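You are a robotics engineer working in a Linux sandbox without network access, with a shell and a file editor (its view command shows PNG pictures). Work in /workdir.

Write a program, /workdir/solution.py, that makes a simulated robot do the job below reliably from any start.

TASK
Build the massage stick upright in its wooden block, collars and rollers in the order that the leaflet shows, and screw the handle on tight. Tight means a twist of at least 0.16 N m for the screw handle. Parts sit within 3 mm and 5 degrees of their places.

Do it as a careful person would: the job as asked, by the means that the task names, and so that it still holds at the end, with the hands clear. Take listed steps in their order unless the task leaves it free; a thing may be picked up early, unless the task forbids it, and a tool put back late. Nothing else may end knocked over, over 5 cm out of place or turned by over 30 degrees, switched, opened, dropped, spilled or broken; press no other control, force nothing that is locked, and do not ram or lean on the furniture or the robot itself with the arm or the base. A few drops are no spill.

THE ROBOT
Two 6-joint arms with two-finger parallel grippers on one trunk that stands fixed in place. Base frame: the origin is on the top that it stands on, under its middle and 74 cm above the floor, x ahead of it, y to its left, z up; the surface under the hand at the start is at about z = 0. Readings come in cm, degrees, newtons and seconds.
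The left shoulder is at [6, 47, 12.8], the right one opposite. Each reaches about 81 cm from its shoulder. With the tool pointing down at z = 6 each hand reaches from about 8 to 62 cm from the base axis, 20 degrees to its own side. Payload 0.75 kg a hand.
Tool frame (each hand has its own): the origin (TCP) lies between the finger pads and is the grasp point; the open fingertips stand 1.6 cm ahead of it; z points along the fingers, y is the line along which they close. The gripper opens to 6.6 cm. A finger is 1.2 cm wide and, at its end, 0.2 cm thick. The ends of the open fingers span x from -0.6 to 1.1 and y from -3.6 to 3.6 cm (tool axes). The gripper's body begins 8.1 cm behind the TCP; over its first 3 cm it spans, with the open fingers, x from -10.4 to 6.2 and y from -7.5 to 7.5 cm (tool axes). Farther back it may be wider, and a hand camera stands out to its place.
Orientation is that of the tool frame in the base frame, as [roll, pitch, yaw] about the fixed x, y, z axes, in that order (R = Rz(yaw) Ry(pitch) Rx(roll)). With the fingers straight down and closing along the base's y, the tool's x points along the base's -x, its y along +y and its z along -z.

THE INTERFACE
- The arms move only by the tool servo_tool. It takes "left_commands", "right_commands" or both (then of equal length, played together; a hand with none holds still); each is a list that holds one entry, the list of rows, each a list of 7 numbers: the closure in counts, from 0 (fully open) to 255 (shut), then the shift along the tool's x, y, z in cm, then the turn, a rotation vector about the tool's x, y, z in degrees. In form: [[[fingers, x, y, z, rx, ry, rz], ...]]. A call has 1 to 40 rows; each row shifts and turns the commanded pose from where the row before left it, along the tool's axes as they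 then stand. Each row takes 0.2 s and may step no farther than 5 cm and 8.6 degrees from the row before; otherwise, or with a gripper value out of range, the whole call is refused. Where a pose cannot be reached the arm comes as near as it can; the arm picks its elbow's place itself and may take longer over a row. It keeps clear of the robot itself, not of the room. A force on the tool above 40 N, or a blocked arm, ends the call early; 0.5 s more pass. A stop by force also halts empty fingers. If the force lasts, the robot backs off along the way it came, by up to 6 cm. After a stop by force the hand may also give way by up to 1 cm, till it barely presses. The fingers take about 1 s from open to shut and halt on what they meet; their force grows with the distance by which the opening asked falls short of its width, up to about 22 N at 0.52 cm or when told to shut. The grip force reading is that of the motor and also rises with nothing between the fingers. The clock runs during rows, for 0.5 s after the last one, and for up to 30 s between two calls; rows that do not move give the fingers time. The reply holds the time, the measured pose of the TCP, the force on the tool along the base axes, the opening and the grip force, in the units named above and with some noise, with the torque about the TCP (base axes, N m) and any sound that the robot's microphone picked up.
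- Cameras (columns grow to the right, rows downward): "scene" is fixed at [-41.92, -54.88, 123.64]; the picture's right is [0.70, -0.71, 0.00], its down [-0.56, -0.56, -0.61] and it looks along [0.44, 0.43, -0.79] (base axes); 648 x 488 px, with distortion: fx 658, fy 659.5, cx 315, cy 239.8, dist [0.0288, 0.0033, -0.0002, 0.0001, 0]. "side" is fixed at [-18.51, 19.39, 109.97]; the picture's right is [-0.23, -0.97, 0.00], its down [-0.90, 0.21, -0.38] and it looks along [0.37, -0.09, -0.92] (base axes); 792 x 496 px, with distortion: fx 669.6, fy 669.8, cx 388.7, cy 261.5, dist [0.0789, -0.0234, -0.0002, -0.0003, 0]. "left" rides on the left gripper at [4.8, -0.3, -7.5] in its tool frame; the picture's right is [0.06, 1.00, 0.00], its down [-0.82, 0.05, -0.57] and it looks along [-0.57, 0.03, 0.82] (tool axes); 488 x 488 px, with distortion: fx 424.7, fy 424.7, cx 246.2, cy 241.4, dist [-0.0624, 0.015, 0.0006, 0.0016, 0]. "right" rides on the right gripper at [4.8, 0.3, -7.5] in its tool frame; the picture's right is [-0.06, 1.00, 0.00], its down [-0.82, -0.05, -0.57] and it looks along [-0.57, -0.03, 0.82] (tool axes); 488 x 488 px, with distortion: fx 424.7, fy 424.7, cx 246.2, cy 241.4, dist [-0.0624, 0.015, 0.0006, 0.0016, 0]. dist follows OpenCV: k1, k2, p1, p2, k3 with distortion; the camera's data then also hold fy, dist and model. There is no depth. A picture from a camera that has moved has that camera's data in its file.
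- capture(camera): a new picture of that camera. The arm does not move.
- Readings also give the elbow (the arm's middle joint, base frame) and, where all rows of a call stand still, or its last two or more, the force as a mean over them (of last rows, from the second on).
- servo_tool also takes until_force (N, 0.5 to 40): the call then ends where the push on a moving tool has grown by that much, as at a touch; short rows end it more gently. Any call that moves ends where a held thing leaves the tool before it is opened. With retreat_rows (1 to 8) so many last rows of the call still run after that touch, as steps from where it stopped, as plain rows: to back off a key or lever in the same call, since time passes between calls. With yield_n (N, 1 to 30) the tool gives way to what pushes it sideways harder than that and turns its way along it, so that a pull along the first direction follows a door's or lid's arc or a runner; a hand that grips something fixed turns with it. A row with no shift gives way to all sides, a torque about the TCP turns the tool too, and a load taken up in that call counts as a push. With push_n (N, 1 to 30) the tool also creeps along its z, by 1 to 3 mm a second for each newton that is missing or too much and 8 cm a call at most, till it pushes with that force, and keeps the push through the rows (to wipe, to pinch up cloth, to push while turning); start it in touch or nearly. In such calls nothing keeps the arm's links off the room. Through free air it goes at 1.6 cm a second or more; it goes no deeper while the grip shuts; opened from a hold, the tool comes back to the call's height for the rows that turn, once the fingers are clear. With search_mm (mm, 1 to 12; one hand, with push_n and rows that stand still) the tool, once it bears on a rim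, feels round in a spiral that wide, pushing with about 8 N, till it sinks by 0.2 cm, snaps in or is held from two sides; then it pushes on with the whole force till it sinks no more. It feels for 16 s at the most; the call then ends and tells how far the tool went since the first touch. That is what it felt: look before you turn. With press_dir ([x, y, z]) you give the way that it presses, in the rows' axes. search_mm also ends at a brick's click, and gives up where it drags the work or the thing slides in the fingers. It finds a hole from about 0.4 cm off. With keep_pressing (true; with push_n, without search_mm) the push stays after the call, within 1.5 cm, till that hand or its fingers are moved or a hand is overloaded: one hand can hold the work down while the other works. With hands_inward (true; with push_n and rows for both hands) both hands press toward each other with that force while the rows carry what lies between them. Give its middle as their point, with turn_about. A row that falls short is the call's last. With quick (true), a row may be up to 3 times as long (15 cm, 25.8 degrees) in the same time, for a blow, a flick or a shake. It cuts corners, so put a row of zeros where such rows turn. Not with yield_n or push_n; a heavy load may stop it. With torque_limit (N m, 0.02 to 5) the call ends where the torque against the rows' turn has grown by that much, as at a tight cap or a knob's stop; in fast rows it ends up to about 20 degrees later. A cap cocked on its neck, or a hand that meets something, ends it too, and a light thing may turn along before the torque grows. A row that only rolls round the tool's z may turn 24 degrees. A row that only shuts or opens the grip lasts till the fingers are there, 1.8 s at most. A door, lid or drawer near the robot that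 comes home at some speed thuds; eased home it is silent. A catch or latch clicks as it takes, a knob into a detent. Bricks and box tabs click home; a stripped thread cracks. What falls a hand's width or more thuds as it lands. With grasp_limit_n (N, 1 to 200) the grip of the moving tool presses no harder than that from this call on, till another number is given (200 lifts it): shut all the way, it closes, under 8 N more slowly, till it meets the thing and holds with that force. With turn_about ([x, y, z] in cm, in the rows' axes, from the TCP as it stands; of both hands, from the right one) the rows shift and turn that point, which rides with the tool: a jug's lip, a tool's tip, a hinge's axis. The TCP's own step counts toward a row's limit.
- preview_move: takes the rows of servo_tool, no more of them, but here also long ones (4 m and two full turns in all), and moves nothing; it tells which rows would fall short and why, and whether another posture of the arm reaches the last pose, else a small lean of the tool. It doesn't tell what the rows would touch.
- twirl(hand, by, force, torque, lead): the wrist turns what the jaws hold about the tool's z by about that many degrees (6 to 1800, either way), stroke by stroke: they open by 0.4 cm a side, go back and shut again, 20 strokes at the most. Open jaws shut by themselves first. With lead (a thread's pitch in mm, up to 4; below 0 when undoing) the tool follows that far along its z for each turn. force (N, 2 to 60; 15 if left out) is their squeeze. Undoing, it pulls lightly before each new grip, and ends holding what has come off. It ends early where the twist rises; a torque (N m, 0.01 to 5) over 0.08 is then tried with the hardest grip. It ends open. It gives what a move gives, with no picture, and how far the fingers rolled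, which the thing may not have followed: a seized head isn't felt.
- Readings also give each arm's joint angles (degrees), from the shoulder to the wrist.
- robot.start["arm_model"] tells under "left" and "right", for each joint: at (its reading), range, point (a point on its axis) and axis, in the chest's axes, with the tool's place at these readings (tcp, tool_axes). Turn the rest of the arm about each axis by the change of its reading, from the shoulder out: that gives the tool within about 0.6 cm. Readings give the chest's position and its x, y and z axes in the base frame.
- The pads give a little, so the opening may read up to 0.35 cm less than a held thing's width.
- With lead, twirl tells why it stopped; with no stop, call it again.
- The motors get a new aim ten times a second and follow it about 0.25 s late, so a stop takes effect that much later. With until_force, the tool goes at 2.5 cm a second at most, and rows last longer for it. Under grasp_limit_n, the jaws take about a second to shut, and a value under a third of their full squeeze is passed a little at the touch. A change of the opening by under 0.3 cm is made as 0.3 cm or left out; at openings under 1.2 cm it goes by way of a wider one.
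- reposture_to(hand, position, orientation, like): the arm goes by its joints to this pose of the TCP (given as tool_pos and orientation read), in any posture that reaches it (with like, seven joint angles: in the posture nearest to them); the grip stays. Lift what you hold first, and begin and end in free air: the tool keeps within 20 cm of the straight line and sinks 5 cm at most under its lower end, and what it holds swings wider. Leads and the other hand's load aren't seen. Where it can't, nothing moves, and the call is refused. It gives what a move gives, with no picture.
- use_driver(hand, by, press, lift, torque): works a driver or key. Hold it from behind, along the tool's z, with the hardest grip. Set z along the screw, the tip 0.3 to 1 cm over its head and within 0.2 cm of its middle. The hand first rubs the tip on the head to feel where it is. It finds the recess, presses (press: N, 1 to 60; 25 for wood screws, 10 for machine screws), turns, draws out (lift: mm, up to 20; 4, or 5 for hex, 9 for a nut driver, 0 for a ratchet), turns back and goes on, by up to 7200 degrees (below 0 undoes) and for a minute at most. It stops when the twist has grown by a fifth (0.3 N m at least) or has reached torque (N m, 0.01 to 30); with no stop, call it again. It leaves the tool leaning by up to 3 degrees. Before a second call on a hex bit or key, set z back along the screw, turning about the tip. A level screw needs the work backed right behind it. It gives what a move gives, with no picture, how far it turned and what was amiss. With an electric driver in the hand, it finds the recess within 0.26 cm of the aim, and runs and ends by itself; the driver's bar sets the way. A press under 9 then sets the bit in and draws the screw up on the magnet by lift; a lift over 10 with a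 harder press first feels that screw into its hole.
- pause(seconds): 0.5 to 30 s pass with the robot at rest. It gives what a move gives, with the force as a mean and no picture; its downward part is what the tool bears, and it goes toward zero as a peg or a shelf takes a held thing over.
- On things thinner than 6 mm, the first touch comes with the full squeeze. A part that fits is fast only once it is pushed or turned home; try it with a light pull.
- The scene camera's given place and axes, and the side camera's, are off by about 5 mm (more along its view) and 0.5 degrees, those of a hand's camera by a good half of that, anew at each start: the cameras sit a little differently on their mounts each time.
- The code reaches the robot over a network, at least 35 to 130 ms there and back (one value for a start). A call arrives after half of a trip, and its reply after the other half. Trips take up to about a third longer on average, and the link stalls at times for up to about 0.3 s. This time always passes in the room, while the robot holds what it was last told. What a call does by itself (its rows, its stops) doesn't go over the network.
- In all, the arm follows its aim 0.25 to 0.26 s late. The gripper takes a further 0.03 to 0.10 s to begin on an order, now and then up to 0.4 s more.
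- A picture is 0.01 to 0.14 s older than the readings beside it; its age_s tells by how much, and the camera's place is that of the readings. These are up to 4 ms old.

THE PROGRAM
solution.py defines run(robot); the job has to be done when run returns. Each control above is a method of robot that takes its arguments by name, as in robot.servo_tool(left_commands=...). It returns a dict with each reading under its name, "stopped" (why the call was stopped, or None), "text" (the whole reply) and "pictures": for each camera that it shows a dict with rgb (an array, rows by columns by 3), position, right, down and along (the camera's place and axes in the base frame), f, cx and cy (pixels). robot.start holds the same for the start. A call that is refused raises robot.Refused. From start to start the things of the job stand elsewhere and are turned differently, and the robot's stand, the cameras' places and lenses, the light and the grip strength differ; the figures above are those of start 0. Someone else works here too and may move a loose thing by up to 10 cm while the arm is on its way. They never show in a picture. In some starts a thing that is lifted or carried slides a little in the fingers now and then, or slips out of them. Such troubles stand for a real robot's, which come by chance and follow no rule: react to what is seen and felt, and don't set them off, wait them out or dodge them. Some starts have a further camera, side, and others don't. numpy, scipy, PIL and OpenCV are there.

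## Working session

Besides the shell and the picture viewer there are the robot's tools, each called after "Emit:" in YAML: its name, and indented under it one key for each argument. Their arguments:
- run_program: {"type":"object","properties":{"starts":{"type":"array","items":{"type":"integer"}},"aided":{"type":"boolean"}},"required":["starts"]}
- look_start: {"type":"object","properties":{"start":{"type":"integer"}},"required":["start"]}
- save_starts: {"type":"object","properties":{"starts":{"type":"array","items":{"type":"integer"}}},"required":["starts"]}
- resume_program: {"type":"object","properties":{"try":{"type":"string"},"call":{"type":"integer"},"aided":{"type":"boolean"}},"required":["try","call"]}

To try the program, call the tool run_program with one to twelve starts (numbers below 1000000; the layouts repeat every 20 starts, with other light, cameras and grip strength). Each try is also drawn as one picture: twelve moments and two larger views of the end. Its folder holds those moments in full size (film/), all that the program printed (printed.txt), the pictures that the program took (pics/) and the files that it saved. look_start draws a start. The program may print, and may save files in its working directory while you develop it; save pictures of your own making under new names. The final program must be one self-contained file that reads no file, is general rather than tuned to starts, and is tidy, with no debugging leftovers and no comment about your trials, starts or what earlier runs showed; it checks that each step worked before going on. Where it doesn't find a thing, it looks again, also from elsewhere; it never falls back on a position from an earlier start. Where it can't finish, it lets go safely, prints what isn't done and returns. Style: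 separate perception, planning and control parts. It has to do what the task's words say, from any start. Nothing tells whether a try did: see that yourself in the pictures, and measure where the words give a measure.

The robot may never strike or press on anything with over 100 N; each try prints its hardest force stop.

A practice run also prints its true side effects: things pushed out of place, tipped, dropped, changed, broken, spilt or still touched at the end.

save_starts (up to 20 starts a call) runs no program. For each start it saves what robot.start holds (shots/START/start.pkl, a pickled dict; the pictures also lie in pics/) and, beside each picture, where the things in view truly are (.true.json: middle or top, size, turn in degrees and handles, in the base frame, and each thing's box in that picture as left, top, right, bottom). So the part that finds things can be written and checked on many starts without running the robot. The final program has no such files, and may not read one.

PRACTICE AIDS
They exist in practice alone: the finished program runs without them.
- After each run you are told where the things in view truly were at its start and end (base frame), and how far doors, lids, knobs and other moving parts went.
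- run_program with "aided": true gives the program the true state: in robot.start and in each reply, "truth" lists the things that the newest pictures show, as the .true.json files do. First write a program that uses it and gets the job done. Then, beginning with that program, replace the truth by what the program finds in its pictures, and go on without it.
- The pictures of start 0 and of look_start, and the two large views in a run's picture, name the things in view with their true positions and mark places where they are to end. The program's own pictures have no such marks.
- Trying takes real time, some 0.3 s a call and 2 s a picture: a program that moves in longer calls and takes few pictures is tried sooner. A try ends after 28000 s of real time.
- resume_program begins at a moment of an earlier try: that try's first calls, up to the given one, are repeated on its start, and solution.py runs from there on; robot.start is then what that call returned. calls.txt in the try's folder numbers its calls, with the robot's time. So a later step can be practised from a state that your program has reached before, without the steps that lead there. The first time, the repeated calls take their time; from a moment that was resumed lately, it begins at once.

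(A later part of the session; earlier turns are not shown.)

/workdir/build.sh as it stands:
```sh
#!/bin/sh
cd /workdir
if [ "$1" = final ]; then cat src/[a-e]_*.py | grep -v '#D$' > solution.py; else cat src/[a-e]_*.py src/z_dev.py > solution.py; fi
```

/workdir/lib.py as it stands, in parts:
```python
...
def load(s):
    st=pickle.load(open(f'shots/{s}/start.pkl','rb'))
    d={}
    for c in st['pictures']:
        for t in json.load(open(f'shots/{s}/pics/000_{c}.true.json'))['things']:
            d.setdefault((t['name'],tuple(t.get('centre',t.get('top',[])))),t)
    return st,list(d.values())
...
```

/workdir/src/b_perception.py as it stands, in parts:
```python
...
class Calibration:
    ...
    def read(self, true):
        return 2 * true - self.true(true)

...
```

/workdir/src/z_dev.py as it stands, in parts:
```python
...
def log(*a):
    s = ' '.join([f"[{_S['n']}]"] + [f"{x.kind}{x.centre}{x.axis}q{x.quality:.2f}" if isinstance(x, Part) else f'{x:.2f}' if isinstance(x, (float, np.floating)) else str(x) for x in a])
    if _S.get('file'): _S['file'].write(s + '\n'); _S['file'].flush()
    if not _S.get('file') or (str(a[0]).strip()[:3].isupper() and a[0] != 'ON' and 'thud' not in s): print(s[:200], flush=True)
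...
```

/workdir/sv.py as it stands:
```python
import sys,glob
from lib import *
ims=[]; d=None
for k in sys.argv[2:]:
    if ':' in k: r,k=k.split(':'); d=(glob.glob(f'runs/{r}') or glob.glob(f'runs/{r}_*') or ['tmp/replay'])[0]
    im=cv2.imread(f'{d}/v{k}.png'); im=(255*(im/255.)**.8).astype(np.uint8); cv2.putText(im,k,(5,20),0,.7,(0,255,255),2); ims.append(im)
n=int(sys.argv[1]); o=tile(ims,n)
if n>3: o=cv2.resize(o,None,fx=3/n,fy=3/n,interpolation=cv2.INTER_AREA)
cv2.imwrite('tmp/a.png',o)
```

Emit:
run_program:
  starts: [20,21,22,24,25,27,28,29,30,31,33,36]
  aided: true

```text
start 20: the program ran to its end; ended at 88 s after 48 calls; force stops 0; side effects: none; picture: runs/016_start20/film.png
truly, at the start (base frame, cm): end collar middle [38.4, -13.8, 0.5], turned 105.0 degrees; knobbly roller middle [15.4, 31.5, 1.2], turned 176.0 degrees; smooth roller middle [28.8, -5.5, 1.2], turned 106.0 degrees; ribbed roller middle [0.8, 28.0, 1.2], turned 111.0 degrees; ribbed roller middle [17.0, -14.5, 1.2], turned 128.0 degrees; smooth roller middle [24.4, 5.5, 1.2], turned 12.0 degrees; knobbly roller middle [12.1, -24.2, 1.2], turned 117.0 degrees; end collar middle [-4.4, 20.4, 0.5], turned -7.0 degrees; screw handle middle [13.9, -35.9, 1.7], turned 169.0 degrees; leaflet middle [45.6, 22.0, 13.3], turned -98.0 degrees
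truly, at the end (base frame, cm): end collar middle [38.4, -13.8, 0.5], turned 105.0 degrees; knobbly roller middle [15.4, 31.5, 1.2], turned 176.0 degrees; smooth roller middle [28.8, -5.5, 1.2], turned 106.0 degrees; ribbed roller middle [0.8, 28.0, 1.2], turned 111.0 degrees; ribbed roller middle [17.0, -14.5, 1.2], turned 128.0 degrees; smooth roller middle [24.4, 5.5, 1.2], turned 12.0 degrees; knobbly roller middle [12.1, -24.2, 1.2], turned 117.0 degrees; end collar middle [-4.4, 20.4, 0.5], turned -7.0 degrees; screw handle middle [13.9, -35.9, 1.7], turned 169.0 degrees; leaflet middle [45.6, 22.0, 13.3], turned -98.0 degrees; handled rod middle [13.5, 5.0, 14.6], turned -90.0 degrees; wooden block middle [13.5, 5.0, 2.3], turned -90.0 degrees
[48] ORDER cksrrskch
The stick is built and its handle is tight.
[48] END real 133.29 cpu 18.92

start 21: the program ran to its end; ended at 91 s after 48 calls; force stops 0; side effects: none; picture: runs/016_start21/film.png
truly, at the start (base frame, cm): end collar middle [3.9, 13.0, 0.5], turned -55.0 degrees; knobbly roller middle [-2.9, 28.9, 1.2], turned 17.0 degrees; smooth roller middle [25.1, -7.8, 1.2], turned -16.0 degrees; ribbed roller middle [12.8, 18.1, 1.2], turned -96.0 degrees; ribbed roller middle [27.6, 8.7, 1.2], turned 119.0 degrees; smooth roller middle [7.3, 28.6, 1.2], turned 178.0 degrees; knobbly roller middle [2.3, -31.0, 1.2], turned 158.0 degrees; end collar middle [19.5, 28.2, 0.5], turned -143.0 degrees; screw handle middle [17.4, -12.7, 1.7], turned -130.0 degrees; handled rod middle [13.5, 5.0, 14.6], turned -90.0 degrees; wooden block middle [13.5, 5.0, 2.3], turned -90.0 degrees; leaflet middle [44.6, 32.4, 13.3], turned -82.0 degrees
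truly, at the end (base frame, cm): end collar middle [3.9, 13.0, 0.5], turned -55.0 degrees; knobbly roller middle [-2.9, 28.9, 1.2], turned 17.0 degrees; smooth roller middle [25.1, -7.8, 1.2], turned -16.0 degrees; ribbed roller middle [12.8, 18.1, 1.2], turned -96.0 degrees; ribbed roller middle [27.6, 8.7, 1.2], turned 119.0 degrees; smooth roller middle [7.3, 28.6, 1.2], turned 178.0 degrees; knobbly roller middle [2.3, -31.0, 1.2], turned 158.0 degrees; end collar middle [19.5, 28.2, 0.5], turned -143.0 degrees; screw handle middle [17.4, -12.7, 1.7], turned -130.0 degrees; leaflet middle [44.6, 32.4, 13.3], turned -82.0 degrees; handled rod middle [13.5, 5.0, 14.6], turned -90.0 degrees; wooden block middle [13.5, 5.0, 2.3], turned -90.0 degrees
[48] ORDER cksrrskch
The stick is built and its handle is tight.
[48] END real 145.62 cpu 19.99

start 22: the program ran to its end; ended at 95 s after 48 calls; force stops 0; side effects: none; picture: runs/016_start22/film.png
truly, at the start (base frame, cm): end collar middle [29.8, -3.9, 0.5], turned -162.0 degrees; knobbly roller middle [-1.9, 31.0, 1.2], turned 47.0 degrees; smooth roller middle [12.5, -35.8, 1.2], turned -161.0 degrees; ribbed roller middle [12.1, 19.0, 1.2], turned 145.0 degrees; ribbed roller middle [24.9, -19.8, 1.2], turned -69.0 degrees; smooth roller middle [22.9, 22.1, 1.2], turned 166.0 degrees; knobbly roller middle [0.4, -21.2, 1.2], turned 110.0 degrees; end collar middle [23.4, 15.3, 0.5], turned 61.0 degrees; screw handle middle [14.1, -21.9, 1.7], turned 133.0 degrees; leaflet middle [42.6, 24.7, 13.3], turned -77.0 degrees
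truly, at the end (base frame, cm): end collar middle [29.8, -3.9, 0.5], turned -162.0 degrees; knobbly roller middle [-1.9, 31.0, 1.2], turned 47.0 degrees; smooth roller middle [12.5, -35.8, 1.2], turned -161.0 degrees; ribbed roller middle [12.1, 19.0, 1.2], turned 145.0 degrees; ribbed roller middle [24.9, -19.8, 1.2], turned -69.0 degrees; smooth roller middle [22.9, 22.1, 1.2], turned 166.0 degrees; knobbly roller middle [0.4, -21.2, 1.2], turned 110.0 degrees; end collar middle [23.4, 15.3, 0.5], turned 61.0 degrees; screw handle middle [14.1, -21.9, 1.7], turned 133.0 degrees; handled rod middle [13.5, 5.0, 14.6], turned -90.0 degrees; leaflet middle [42.6, 24.7, 13.3], turned -77.0 degrees; wooden block middle [13.5, 5.0, 2.3], turned -90.0 degrees
[48] ORDER cksrrskch
The stick is built and its handle is tight.
[48] END real 150.56 cpu 22.19

start 24: the program ran to its end; ended at 90 s after 48 calls; force stops 0; side effects: none; picture: runs/016_start24/film.png
truly, at the start (base frame, cm): end collar middle [17.7, -22.5, 0.5], turned 114.0 degrees; knobbly roller middle [24.5, 19.6, 1.2], turned 59.0 degrees; smooth roller middle [14.8, -1.2, 1.2], turned -149.0 degrees; ribbed roller middle [21.4, 41.9, 1.2], turned -26.0 degrees; ribbed roller middle [22.0, -9.7, 1.2], turned -53.0 degrees; smooth roller middle [13.0, 29.2, 1.2], turned 69.0 degrees; knobbly roller middle [5.1, -30.9, 1.2], turned 129.0 degrees; end collar middle [5.6, 22.9, 0.5], turned -118.0 degrees; screw handle middle [8.3, -21.0, 1.7], turned -161.0 degrees; leaflet middle [43.2, 31.5, 13.3], turned -99.0 degrees
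truly, at the end (base frame, cm): end collar middle [17.7, -22.5, 0.5], turned 114.0 degrees; knobbly roller middle [24.5, 19.6, 1.2], turned 59.0 degrees; smooth roller middle [14.8, -1.2, 1.2], turned -149.0 degrees; ribbed roller middle [21.4, 41.9, 1.2], turned -26.0 degrees; ribbed roller middle [22.0, -9.7, 1.2], turned -53.0 degrees; smooth roller middle [13.0, 29.2, 1.2], turned 69.0 degrees; knobbly roller middle [5.1, -30.9, 1.2], turned 129.0 degrees; end collar middle [5.6, 22.9, 0.5], turned -118.0 degrees; screw handle middle [8.3, -21.0, 1.7], turned -161.0 degrees; leaflet middle [43.2, 31.5, 13.3], turned -99.0 degrees; handled rod middle [13.5, 10.0, 14.6], turned -90.0 degrees; wooden block middle [13.5, 10.0, 2.3], turned -90.0 degrees
[48] ORDER cksrrskch
The stick is built and its handle is tight.
[48] END real 160.11 cpu 20.62

start 25: the program ran to its end; ended at 89 s after 48 calls; force stops 0; side effects: none; picture: runs/016_start25/film.png
truly, at the start (base frame, cm): end collar middle [20.2, -13.0, 0.5], turned -9.0 degrees; knobbly roller middle [22.7, 21.2, 1.2], turned -91.0 degrees; smooth roller middle [9.9, -12.3, 1.2], turned 179.0 degrees; ribbed roller middle [1.0, 24.2, 1.2], turned -125.0 degrees; ribbed roller middle [18.1, -1.8, 1.2], turned 77.0 degrees; smooth roller middle [26.1, 8.0, 1.2], turned -19.0 degrees; knobbly roller middle [10.3, -25.9, 1.2], turned 109.0 degrees; end collar middle [23.7, 39.9, 0.5], turned -117.0 degrees; screw handle middle [11.2, -33.3, 1.7], turned 2.0 degrees; leaflet middle [46.7, 25.0, 13.3], turned -97.0 degrees
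truly, at the end (base frame, cm): end collar middle [20.2, -13.0, 0.5], turned -9.0 degrees; knobbly roller middle [22.7, 21.2, 1.2], turned -91.0 degrees; smooth roller middle [9.9, -12.3, 1.2], turned 179.0 degrees; ribbed roller middle [1.0, 24.2, 1.2], turned -125.0 degrees; ribbed roller middle [18.1, -1.8, 1.2], turned 77.0 degrees; smooth roller middle [26.1, 8.0, 1.2], turned -19.0 degrees; knobbly roller middle [10.3, -25.9, 1.2], turned 109.0 degrees; end collar middle [23.7, 39.9, 0.5], turned -117.0 degrees; screw handle middle [11.2, -33.3, 1.7], turned 2.0 degrees; leaflet middle [46.7, 25.0, 13.3], turned -97.0 degrees; handled rod middle [13.5, 10.0, 14.6], turned -90.0 degrees; wooden block middle [13.5, 10.0, 2.3], turned -90.0 degrees
[48] ORDER cksrrskch
The stick is built and its handle is tight.
[48] END real 149.79 cpu 20.09

start 27: the program ran to its end; ended at 89 s after 50 calls; force stops 0; side effects: none; picture: runs/016_start27/film.png
truly, at the start (base frame, cm): end collar middle [4.7, -12.0, 0.5], turned -49.0 degrees; knobbly roller middle [31.9, 11.0, 1.2], turned 78.0 degrees; smooth roller middle [3.6, -32.7, 1.2], turned -112.0 degrees; ribbed roller middle [2.7, 29.3, 1.2], turned 91.0 degrees; ribbed roller middle [13.6, -17.7, 1.2], turned -32.0 degrees; smooth roller middle [-5.0, 25.6, 1.2], turned -31.0 degrees; knobbly roller middle [27.2, -22.1, 1.2], turned -138.0 degrees; end collar middle [3.2, 23.3, 0.5], turned 94.0 degrees; screw handle middle [28.8, -1.1, 1.7], turned -76.0 degrees; leaflet middle [40.5, 40.3, 13.3], turned -85.0 degrees
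truly, at the end (base frame, cm): end collar middle [4.7, -12.0, 0.5], turned -49.0 degrees; knobbly roller middle [31.9, 11.0, 1.2], turned 78.0 degrees; smooth roller middle [3.6, -32.7, 1.2], turned -112.0 degrees; ribbed roller middle [2.7, 29.3, 1.2], turned 91.0 degrees; ribbed roller middle [13.6, -17.7, 1.2], turned -32.0 degrees; smooth roller middle [-5.0, 25.6, 1.2], turned -31.0 degrees; knobbly roller middle [27.2, -22.1, 1.2], turned -138.0 degrees; end collar middle [3.2, 23.3, 0.5], turned 94.0 degrees; screw handle middle [28.8, -1.1, 1.7], turned -76.0 degrees; leaflet middle [40.5, 40.3, 13.3], turned -85.0 degrees; handled rod middle [13.5, 10.0, 14.6], turned -90.0 degrees; wooden block middle [13.5, 10.0, 2.3], turned -90.0 degrees
[50] ORDER cksrrskch
The stick is built and its handle is tight.
[50] END real 140.39 cpu 18.30

start 28: the program ran to its end; ended at 93 s after 50 calls; force stops 0; side effects: none; picture: runs/016_start28/film.png
truly, at the start (base frame, cm): end collar middle [11.7, 27.7, 0.5], turned -97.0 degrees; knobbly roller middle [-3.2, 8.7, 1.2], turned -164.0 degrees; smooth roller middle [25.5, 9.5, 1.2], turned -145.0 degrees; ribbed roller middle [-3.4, 17.1, 1.2], turned 148.0 degrees; ribbed roller middle [19.3, -2.0, 1.2], turned 81.0 degrees; smooth roller middle [5.4, 21.0, 1.2], turned -60.0 degrees; knobbly roller middle [5.6, -16.3, 1.2], turned -134.0 degrees; end collar middle [15.8, 33.2, 0.5], turned 62.0 degrees; screw handle middle [14.7, -17.1, 1.7], turned 129.0 degrees; handled rod middle [13.5, 10.0, 14.6], turned -90.0 degrees; leaflet middle [37.8, 41.1, 13.3], turned -86.0 degrees; wooden block middle [13.5, 10.0, 2.3], turned -90.0 degrees
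truly, at the end (base frame, cm): end collar middle [11.7, 27.7, 0.5], turned -97.0 degrees; knobbly roller middle [-3.2, 8.7, 1.2], turned -164.0 degrees; smooth roller middle [25.5, 9.5, 1.2], turned -145.0 degrees; ribbed roller middle [-3.4, 17.1, 1.2], turned 148.0 degrees; ribbed roller middle [19.3, -2.0, 1.2], turned 81.0 degrees; smooth roller middle [5.4, 21.0, 1.2], turned -60.0 degrees; knobbly roller middle [5.6, -16.3, 1.2], turned -134.0 degrees; end collar middle [15.8, 33.2, 0.5], turned 62.0 degrees; screw handle middle [14.7, -17.1, 1.7], turned 129.0 degrees; leaflet middle [37.8, 41.1, 13.3], turned -86.0 degrees; handled rod middle [13.5, 10.0, 14.6], turned -90.0 degrees; wooden block middle [13.5, 10.0, 2.3], turned -90.0 degrees
[50] ORDER cksrrskch
The stick is built and its handle is tight.
[50] END real 149.39 cpu 19.07

start 29: the program ran to its end; ended at 93 s after 48 calls; force stops 0; side effects: none; picture: runs/016_start29/film.png
truly, at the start (base frame, cm): end collar middle [7.2, 28.8, 0.5], turned 150.0 degrees; knobbly roller middle [-1.2, 30.5, 1.2], turned 170.0 degrees; smooth roller middle [22.9, -17.3, 1.2], turned 119.0 degrees; ribbed roller middle [18.9, 27.1, 1.2], turned 3.0 degrees; ribbed roller middle [25.4, 8.3, 1.2], turned -136.0 degrees; smooth roller middle [0.1, 23.5, 1.2], turned 141.0 degrees; knobbly roller middle [12.7, -8.1, 1.2], turned 58.0 degrees; end collar middle [9.8, 22.3, 0.5], turned -39.0 degrees; screw handle middle [24.3, -29.0, 1.7], turned 6.0 degrees; handled rod middle [13.5, 10.0, 14.6], turned -90.0 degrees; wooden block middle [13.5, 10.0, 2.3], turned -90.0 degrees; leaflet middle [47.1, 27.4, 13.3], turned -98.0 degrees
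truly, at the end (base frame, cm): end collar middle [7.2, 28.8, 0.5], turned 150.0 degrees; knobbly roller middle [-1.2, 30.5, 1.2], turned 170.0 degrees; smooth roller middle [22.9, -17.3, 1.2], turned 119.0 degrees; ribbed roller middle [18.9, 27.1, 1.2], turned 3.0 degrees; ribbed roller middle [25.4, 8.3, 1.2], turned -136.0 degrees; smooth roller middle [0.1, 23.5, 1.2], turned 141.0 degrees; knobbly roller middle [12.7, -8.1, 1.2], turned 58.0 degrees; end collar middle [9.8, 22.3, 0.5], turned -39.0 degrees; screw handle middle [24.3, -29.0, 1.7], turned 6.0 degrees; leaflet middle [47.1, 27.4, 13.3], turned -98.0 degrees; handled rod middle [13.5, 10.0, 14.6], turned -90.0 degrees
[48] ORDER cksrrskch
The stick is built and its handle is tight.
[48] END real 161.00 cpu 20.11

start 30: the program ran to its end; ended at 68 s after 44 calls; force stops 0; side effects: none; picture: runs/016_start30/film.png
truly, at the start (base frame, cm): end collar middle [18.8, -33.3, 0.5], turned 89.0 degrees; knobbly roller middle [5.6, 22.5, 1.2], turned -121.0 degrees; smooth roller middle [24.1, 8.6, 1.2], turned 16.0 degrees; ribbed roller middle [8.8, 30.4, 1.2], turned 60.0 degrees; ribbed roller middle [15.7, 16.6, 1.2], turned -144.0 degrees; smooth roller middle [20.9, 29.1, 1.2], turned -16.0 degrees; knobbly roller middle [11.1, -27.7, 1.2], turned -9.0 degrees; end collar middle [-1.6, 29.6, 0.5], turned -175.0 degrees; screw handle middle [22.9, -24.5, 1.7], turned -32.0 degrees; leaflet middle [43.4, 27.0, 13.3], turned -94.0 degrees
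truly, at the end (base frame, cm): end collar middle [18.8, -33.3, 0.5], turned 89.0 degrees; knobbly roller middle [5.6, 22.5, 1.2], turned -121.0 degrees; smooth roller middle [24.1, 8.6, 1.2], turned 16.0 degrees; ribbed roller middle [8.8, 30.4, 1.2], turned 60.0 degrees; ribbed roller middle [15.7, 16.6, 1.2], turned -144.0 degrees; smooth roller middle [20.9, 29.1, 1.2], turned -16.0 degrees; knobbly roller middle [11.1, -27.7, 1.2], turned -9.0 degrees; end collar middle [-1.6, 29.6, 0.5], turned -175.0 degrees; screw handle middle [22.9, -24.5, 1.7], turned -32.0 degrees; handled rod middle [13.5, 0.0, 14.6], turned -90.0 degrees; leaflet middle [43.4, 27.0, 13.3], turned -94.0 degrees; wooden block middle [13.5, 0.0, 2.3], turned -90.0 degrees
[44] ORDER cksrrskch
The stick is built and its handle is tight.
[44] END real 131.52 cpu 18.81

start 31: the program ran to its end; ended at 96 s after 50 calls; force stops 0; side effects: none; picture: runs/016_start31/film.png
truly, at the start (base frame, cm): end collar middle [16.4, -18.2, 0.5], turned 73.0 degrees; knobbly roller middle [17.7, 37.0, 1.2], turned 78.0 degrees; smooth roller middle [6.7, -30.3, 1.2], turned 110.0 degrees; ribbed roller middle [-1.0, 23.4, 1.2], turned 64.0 degrees; ribbed roller middle [3.4, -16.3, 1.2], turned -109.0 degrees; smooth roller middle [22.3, -5.3, 1.2], turned -63.0 degrees; knobbly roller middle [26.3, -22.2, 1.2], turned 107.0 degrees; end collar middle [12.9, 26.5, 0.5], turned -26.0 degrees; screw handle middle [12.4, -8.7, 1.7], turned -95.0 degrees; leaflet middle [41.2, 36.2, 13.3], turned -86.0 degrees
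truly, at the end (base frame, cm): end collar middle [16.4, -18.2, 0.5], turned 73.0 degrees; knobbly roller middle [17.7, 37.0, 1.2], turned 78.0 degrees; smooth roller middle [6.7, -30.3, 1.2], turned 110.0 degrees; ribbed roller middle [-1.0, 23.4, 1.2], turned 64.0 degrees; ribbed roller middle [3.4, -16.3, 1.2], turned -109.0 degrees; smooth roller middle [22.3, -5.3, 1.2], turned -63.0 degrees; knobbly roller middle [26.3, -22.2, 1.2], turned 107.0 degrees; end collar middle [12.9, 26.5, 0.5], turned -26.0 degrees; screw handle middle [12.4, -8.7, 1.7], turned -95.0 degrees; leaflet middle [41.2, 36.2, 13.3], turned -86.0 degrees; handled rod middle [13.5, 10.0, 14.6], turned -90.0 degrees
[50] ORDER cksrrskch
The stick is built and its handle is tight.
[50] END real 158.51 cpu 22.28

start 33: the program ran to its end; ended at 67 s after 44 calls; force stops 0; side effects: none; picture: runs/016_start33/film.png
truly, at the start (base frame, cm): end collar middle [13.6, -18.3, 0.5], turned 158.0 degrees; knobbly roller middle [28.1, 13.8, 1.2], turned 59.0 degrees; smooth roller middle [24.1, -30.8, 1.2], turned 150.0 degrees; ribbed roller middle [16.0, 29.2, 1.2], turned 145.0 degrees; ribbed roller middle [26.8, 1.7, 1.2], turned -139.0 degrees; smooth roller middle [26.6, 29.0, 1.2], turned -5.0 degrees; knobbly roller middle [24.5, -12.3, 1.2], turned -149.0 degrees; end collar middle [-1.5, 17.1, 0.5], turned -125.0 degrees; screw handle middle [13.4, -5.6, 1.7], turned -176.0 degrees; leaflet middle [46.6, 27.4, 13.3], turned -82.0 degrees
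truly, at the end (base frame, cm): end collar middle [13.6, -18.3, 0.5], turned 158.0 degrees; knobbly roller middle [28.1, 13.8, 1.2], turned 59.0 degrees; smooth roller middle [24.1, -30.8, 1.2], turned 150.0 degrees; ribbed roller middle [16.0, 29.2, 1.2], turned 145.0 degrees; ribbed roller middle [26.8, 1.7, 1.2], turned -139.0 degrees; smooth roller middle [26.6, 29.0, 1.2], turned -5.0 degrees; knobbly roller middle [24.5, -12.3, 1.2], turned -149.0 degrees; end collar middle [-1.5, 17.1, 0.5], turned -125.0 degrees; screw handle middle [13.4, -5.6, 1.7], turned -176.0 degrees; leaflet middle [46.6, 27.4, 13.3], turned -82.0 degrees; handled rod middle [13.5, 10.0, 14.6], turned -90.0 degrees; wooden block middle [13.5, 10.0, 2.3], turned -90.0 degrees
[44] ORDER cksrrskch
The stick is built and its handle is tight.
[44] END real 143.51 cpu 19.22

start 36: the program ran to its end; ended at 90 s after 48 calls; force stops 0; side effects: none; picture: runs/016_start36/film.png
truly, at the start (base frame, cm): end collar middle [30.4, -3.7, 0.5], turned 39.0 degrees; knobbly roller middle [18.1, 22.1, 1.2], turned 100.0 degrees; smooth roller middle [20.6, -32.5, 1.2], turned -42.0 degrees; ribbed roller middle [18.4, 44.1, 1.2], turned -131.0 degrees; ribbed roller middle [0.9, 16.9, 1.2], turned -43.0 degrees; smooth roller middle [5.5, 28.5, 1.2], turned 35.0 degrees; knobbly roller middle [6.5, -18.6, 1.2], turned -131.0 degrees; end collar middle [21.7, 33.7, 0.5], turned -49.0 degrees; screw handle middle [25.9, 6.3, 1.7], turned 49.0 degrees; handled rod middle [13.5, 10.0, 14.6], turned -90.0 degrees; wooden block middle [13.5, 10.0, 2.3], turned -90.0 degrees; leaflet middle [43.2, 34.4, 13.3], turned -89.0 degrees
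truly, at the end (base frame, cm): end collar middle [30.4, -3.7, 0.5], turned 39.0 degrees; knobbly roller middle [18.1, 22.1, 1.2], turned 100.0 degrees; smooth roller middle [20.6, -32.5, 1.2], turned -42.0 degrees; ribbed roller middle [18.4, 44.1, 1.2], turned -131.0 degrees; ribbed roller middle [0.9, 16.9, 1.2], turned -43.0 degrees; smooth roller middle [5.5, 28.5, 1.2], turned 35.0 degrees; knobbly roller middle [6.5, -18.6, 1.2], turned -131.0 degrees; end collar middle [21.7, 33.7, 0.5], turned -49.0 degrees; screw handle middle [25.9, 6.3, 1.7], turned 49.0 degrees; leaflet middle [43.2, 34.4, 13.3], turned -89.0 degrees; handled rod middle [13.5, 10.0, 14.6], turned -90.0 degrees
[48] ORDER cksrrskch
The stick is built and its handle is tight.
[48] END real 146.91 cpu 19.21
```

```bash
cd /workdir && cat > chk_survey.py <<'EOF'
import sys,glob,re,numpy as np
from lib import load
np.set_printoptions(suppress=True,precision=1,linewidth=200)
arr=lambda s:np.array(s.split(),float)
for d in sorted(glob.glob(f'runs/{sys.argv[1]}_*')):
    s=int(d.split('start')[1]); st,T=load(s%20); L=open(d+'/log.txt').read().split('ORDER')[0]
    P=[(k,arr(c),arr(a)) for k,c,a in re.findall(r'  part (\w+)\[(.*?)\]\[(.*?)\]',L)]
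    E=np.array([min((c-t['centre'] for t in T if k in t['name']),key=np.linalg.norm) for k,c,a in P])
    h=[t for t in T if 'screw' in t['name']][0]; ha=[(np.degrees(np.arctan2(a[1],a[0]))-h['yaw']+180)%360-180 for k,c,a in P if k=='handle']
    lf=[t for t in T if t['name']=='leaflet'][0]; y=np.radians(lf['yaw']-90); tl=np.r_[np.array(lf['centre'][:2])+9.65*np.array([np.cos(y),np.sin(y)]),lf['yaw']+270]
    ls=re.findall(r'leaflet \[(.*?)\] (\S+) (\S+)',L); g=[float(x) for x in re.findall(r'panel \[.*?\] \S+ (\S+)',L)]
    print(s,len(P),'err',E.mean(0)[:2],'max',round(np.abs(E-E.mean(0)).max(),1),'h',np.array(ha),'leaf',[(str(arr(a)-tl),m,c) for a,m,c in (ls[0],ls[-1])],'green',min(g),max(g),re.findall(r'foot (\d\S+)',L),re.findall(r'foot foot\[(.*?) 7',L))
EOF
python3 chk_survey.py 016; ./build.sh
```

```text
20 8 err [-0.5 -0.1] max 0.2 h [] leaf [('[-0.4  0.1 -0.1]', '1.04', '0.92'), ('[-0.4  0.1  0. ]', '1.13', '0.93')] green 0.34 0.44 ['0.96'] ['13.05  4.91 ']
21 9 err [-0.4 -0. ] max 0.2 h [-0.5] leaf [('[-0.3 -0.1  0. ]', '1.00', '0.93'), ('[-0.3 -0.1 -0.4]', '1.05', '0.94')] green 0.34 0.45 ['0.96'] ['13.17  4.99 ']
22 9 err [-0.3 -0.1] max 0.1 h [-0.] leaf [('[-0.2 -0.2 -0.1]', '1.06', '0.90'), ('[-0.2 -0.1 -0.1]', '1.11', '0.92')] green 0.33 0.42 ['0.96'] ['13.24  4.88 ']
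24 9 err [-0.1  0.2] max 0.3 h [-0.4] leaf [('[ 0.1  0.  -0.2]', '0.88', '0.92'), ('[ 0.1 -0.  -0.2]', '0.97', '0.93')] green 0.35 0.44 ['0.97'] ['13.54 10.25 ']
25 9 err [-0.2 -0. ] max 0.8 h [-0.3] leaf [('[ 0.3 -0.4 -1.2]', '0.84', '0.93'), ('[ 0.3 -0.3 -1.3]', '1.06', '0.94')] green 0.34 0.44 ['0.97'] ['13.43  9.99 ']
27 9 err [-1. -0.] max 0.2 h [-1.2] leaf [('[-0.7 -0.  -0.8]', '0.69', '0.92'), ('[-0.7 -0.  -0.8]', '1.09', '0.93')] green 0.33 0.44 ['0.92'] ['12.58  9.91 ']
28 9 err [-0.3 -0.1] max 0.1 h [0.3] leaf [('[-0.1 -0.1 -0.2]', '0.70', '0.92'), ('[-0.1 -0.1 -0.5]', '0.94', '0.93')] green 0.34 0.46 ['0.96'] ['13.23  9.89 ']
29 9 err [-0.7  0.1] max 0.1 h [0.9] leaf [('[-0.6  0.2 -0.3]', '1.00', '0.92'), ('[-0.6  0.  -0.3]', '1.08', '0.92')] green 0.35 0.44 ['0.95'] ['12.73 10.04 ']
30 9 err [-0.1 -0. ] max 0.4 h [-0.7] leaf [('[-0.2  0.   0.9]', '0.98', '0.92'), ('[-0.2  0.   0.9]', '0.98', '0.92')] green 0.35 0.43 ['0.96'] ['13.38  0.07 ']
31 10 err [-1.5  0.1] max 11.6 h [-0.7] leaf [('[ 0.4 -0.6 -1.7]', '0.82', '0.93'), ('[ 0.5 -0.5 -1.8]', '0.96', '0.93')] green 0.34 0.44 ['0.97'] ['13.45  9.68 ']
33 9 err [0.4 0. ] max 0.4 h [1.7] leaf [('[0.4 0.2 0.4]', '0.92', '0.90'), ('[0.4 0.2 0.4]', '0.92', '0.90')] green 0.35 0.43 ['0.97'] ['13.72 10.02 ']
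36 9 err [-0.5 -0. ] max 0.3 h [-1.2] leaf [('[-0.3 -0.2 -0.1]', '0.92', '0.90'), ('[-0.3 -0.2 -0.2]', '1.09', '0.91')] green 0.34 0.43 ['0.97'] ['12.91 10.02 ']
```

```bash
cd /workdir && grep " part " runs/016_start31/log.txt runs/016_start25/log.txt | cut -d' ' -f2- | cut -c1-90; grep "travel right" runs/016_start20/log.txt | cut -c1-60; python3 sv.py 4 016_start20:26 28 30 38 40 42 44 016_start25:44
```

```text
  part knobbly[18.18 36.62  1.2 ][0. 0. 1.]q1.00
  part collar[13.09 26.13  0.5 ][0. 0. 1.]q0.92
  part collar[-0.26 30.65  1.5 ][-0.86 -0.51  0.  ]q0.94
  part ribbed[-0.8  23.26  1.2 ][0. 0. 1.]q1.00
  part smooth[  5.89 -30.57   1.2 ][0. 0. 1.]q1.00
  part ribbed[  2.85 -16.46   1.2 ][0. 0. 1.]q1.00
  part handle[12.06 -9.03  1.65][-0.1 -1.   0. ]q0.99
  part collar[ 15.92 -18.55   0.5 ][0. 0. 1.]q1.00
  part smooth[21.93 -5.83  1.2 ][0. 0. 1.]q1.00
  part knobbly[ 25.7  -22.72   1.2 ][0. 0. 1.]q1.00
  part collar[24.26 39.83  0.5 ][0. 0. 1.]q1.00
  part ribbed[ 1.19 24.42  1.2 ][0. 0. 1.]q1.00
  part handle[ 10.34 -33.22   1.65][1.   0.03 0.  ]q0.98
  part smooth[25.99  7.82  1.2 ][0. 0. 1.]q1.00
  part knobbly[22.87 21.05  1.2 ][0. 0. 1.]q1.00
  part ribbed[17.88 -1.77  1.2 ][0. 0. 1.]q0.89
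  part collar[ 19.74 -13.11   0.5 ][0. 0. 1.]q1.00
  part smooth[  9.46 -12.22   1.2 ][0. 0. 1.]q1.00
  part knobbly[  9.59 -25.87   1.2 ][0. 0. 1.]q1.00
[5]     travel right [ 24.29 -36.45  35.69] [ 30. -22.  85. 
[26]     travel right [ 26. -32.  36.] [  59.  -22.   90.  -
[28]     travel right [ 18. -26.  36.] [102. -10.  94. -60. 
[30]     travel right [ 18. -14.  36.] [101.  -5.  93. -64. 
[32]     travel right [ 14. -10.  36.] [  83.    4.   65.   
[35]     travel right [22. -2. 36.] [ 58.  11.  67.  35.  65
[37]     travel right [ 26. -12.  36.] [ 51.  26.  35.  23. 
[39]     travel right [ 9. -6. 36.] [ 74.   7.  65.  24.  83
[41]     travel right [  9. -26.  36.] [ 54. -15.  84.  32. 
[43]     travel right [ 12. -18.  36.] [ 73.   8.  57.   9. [ WARN:0@0.008] global loadsave.cpp:275 findDecoder imread_('runs/016_start20/v26.png'): can't open/read file: check file path/integrity
Traceback (most recent call last):
  File "/workdir/sv.py", line 6, in <module>
    im=cv2.imread(f'{d}/v{k}.png'); im=(255*(im/255.)**.8).astype(np.uint8); cv2.putText(im,k,(5,20),0,.7,(0,255,255),2); ims.append(im)
                                             ~~^~~~~
TypeError: unsupported operand type(s) for /: 'NoneType' and 'float'
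```

View /workdir/tmp/a.png

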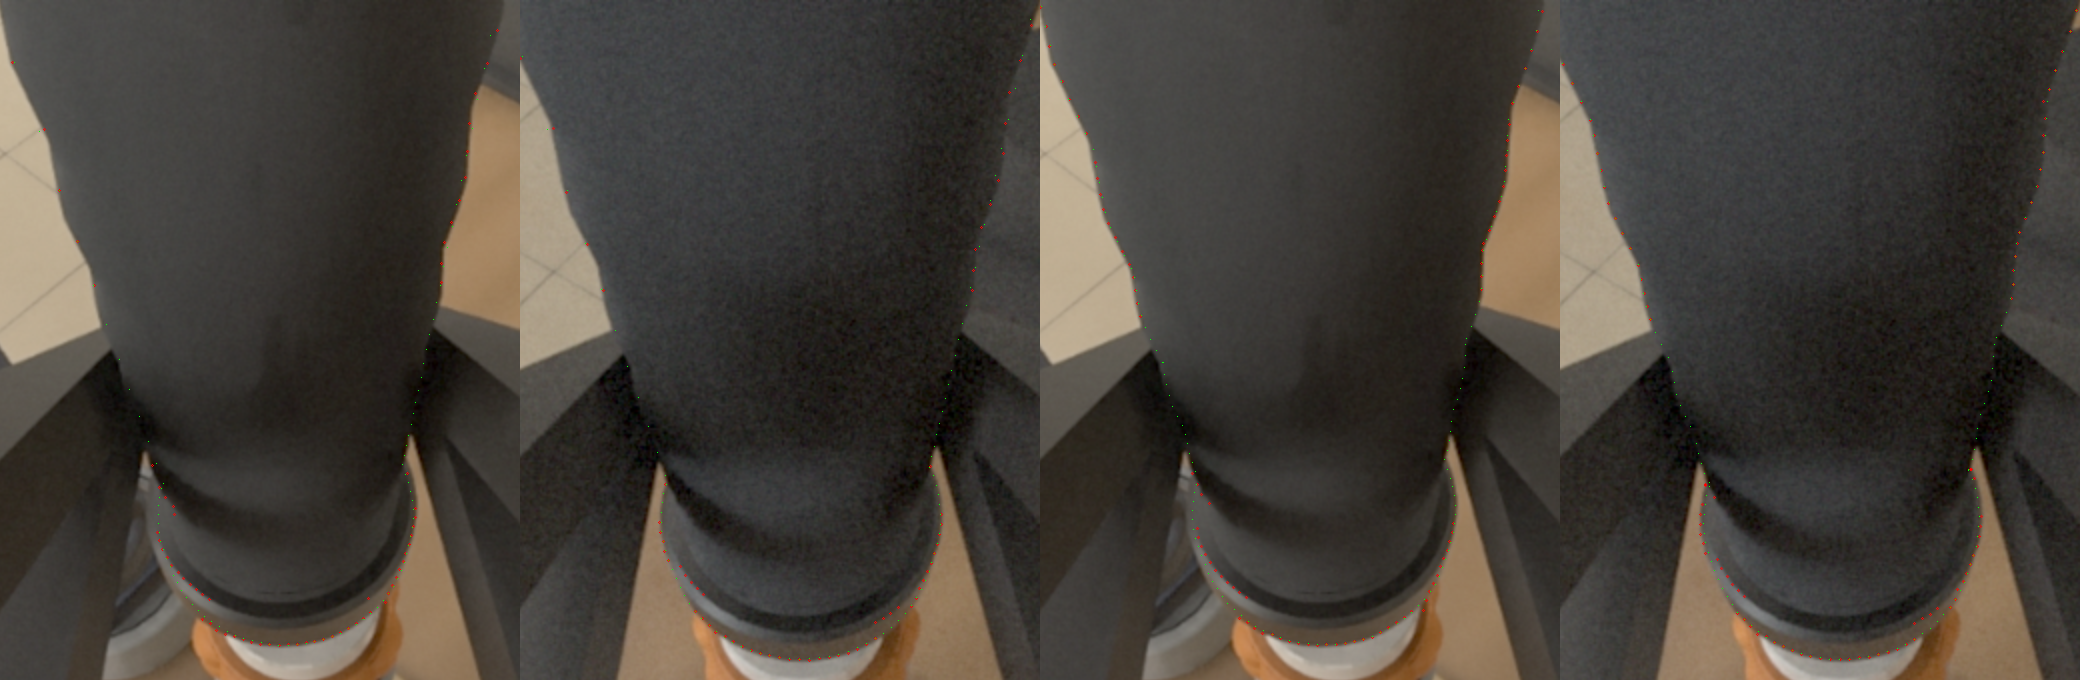

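```bash
cd /workdir && python3 sv.py 5 016_start20:27 29 31 40 42 44 016_start31:20 22 24 27 || ls runs/016_start31; grep -A2 calib runs/016_start31/log.txt runs/016_start25/log.txt | cut -d' ' -f2-
```

```text
calib 55 size [ 1.6  -0.05  0.01  1.09] xy med/90 [0.05 0.08] range% 0.63
    [-1.26  0.83 -0.93  0.93 -1.44  0.55 -0.    0.04 -0.03 -0.03 -0.53 -0.    0.16  0.3  -0.71 -0.08  0.16 -0.11]
    [-0.4   0.81  0.43 -1.3   2.08 -0.58 -0.    0.06  0.09  0.07  0.15 -0.    0.18 -0.17 -0.14  0.06 -0.05  0.08]
--
calib 55 size [0.62 0.02 0.96 0.71] xy med/90 [0.03 0.06] range% 0.45
    [-1.6   0.82 -0.33  2.05 -1.74 -3.31  0.    0.05  0.11 -0.07 -0.56 -0.   -0.02 -0.12 -0.17  0.01  0.22 -0.03]
    [-1.77  0.58 -0.31  2.19  2.89  1.54 -0.   -0.01  0.05  0.19 -0.   -0.    0.1  -0.25 -0.28 -0.24  0.06  0.16]
```

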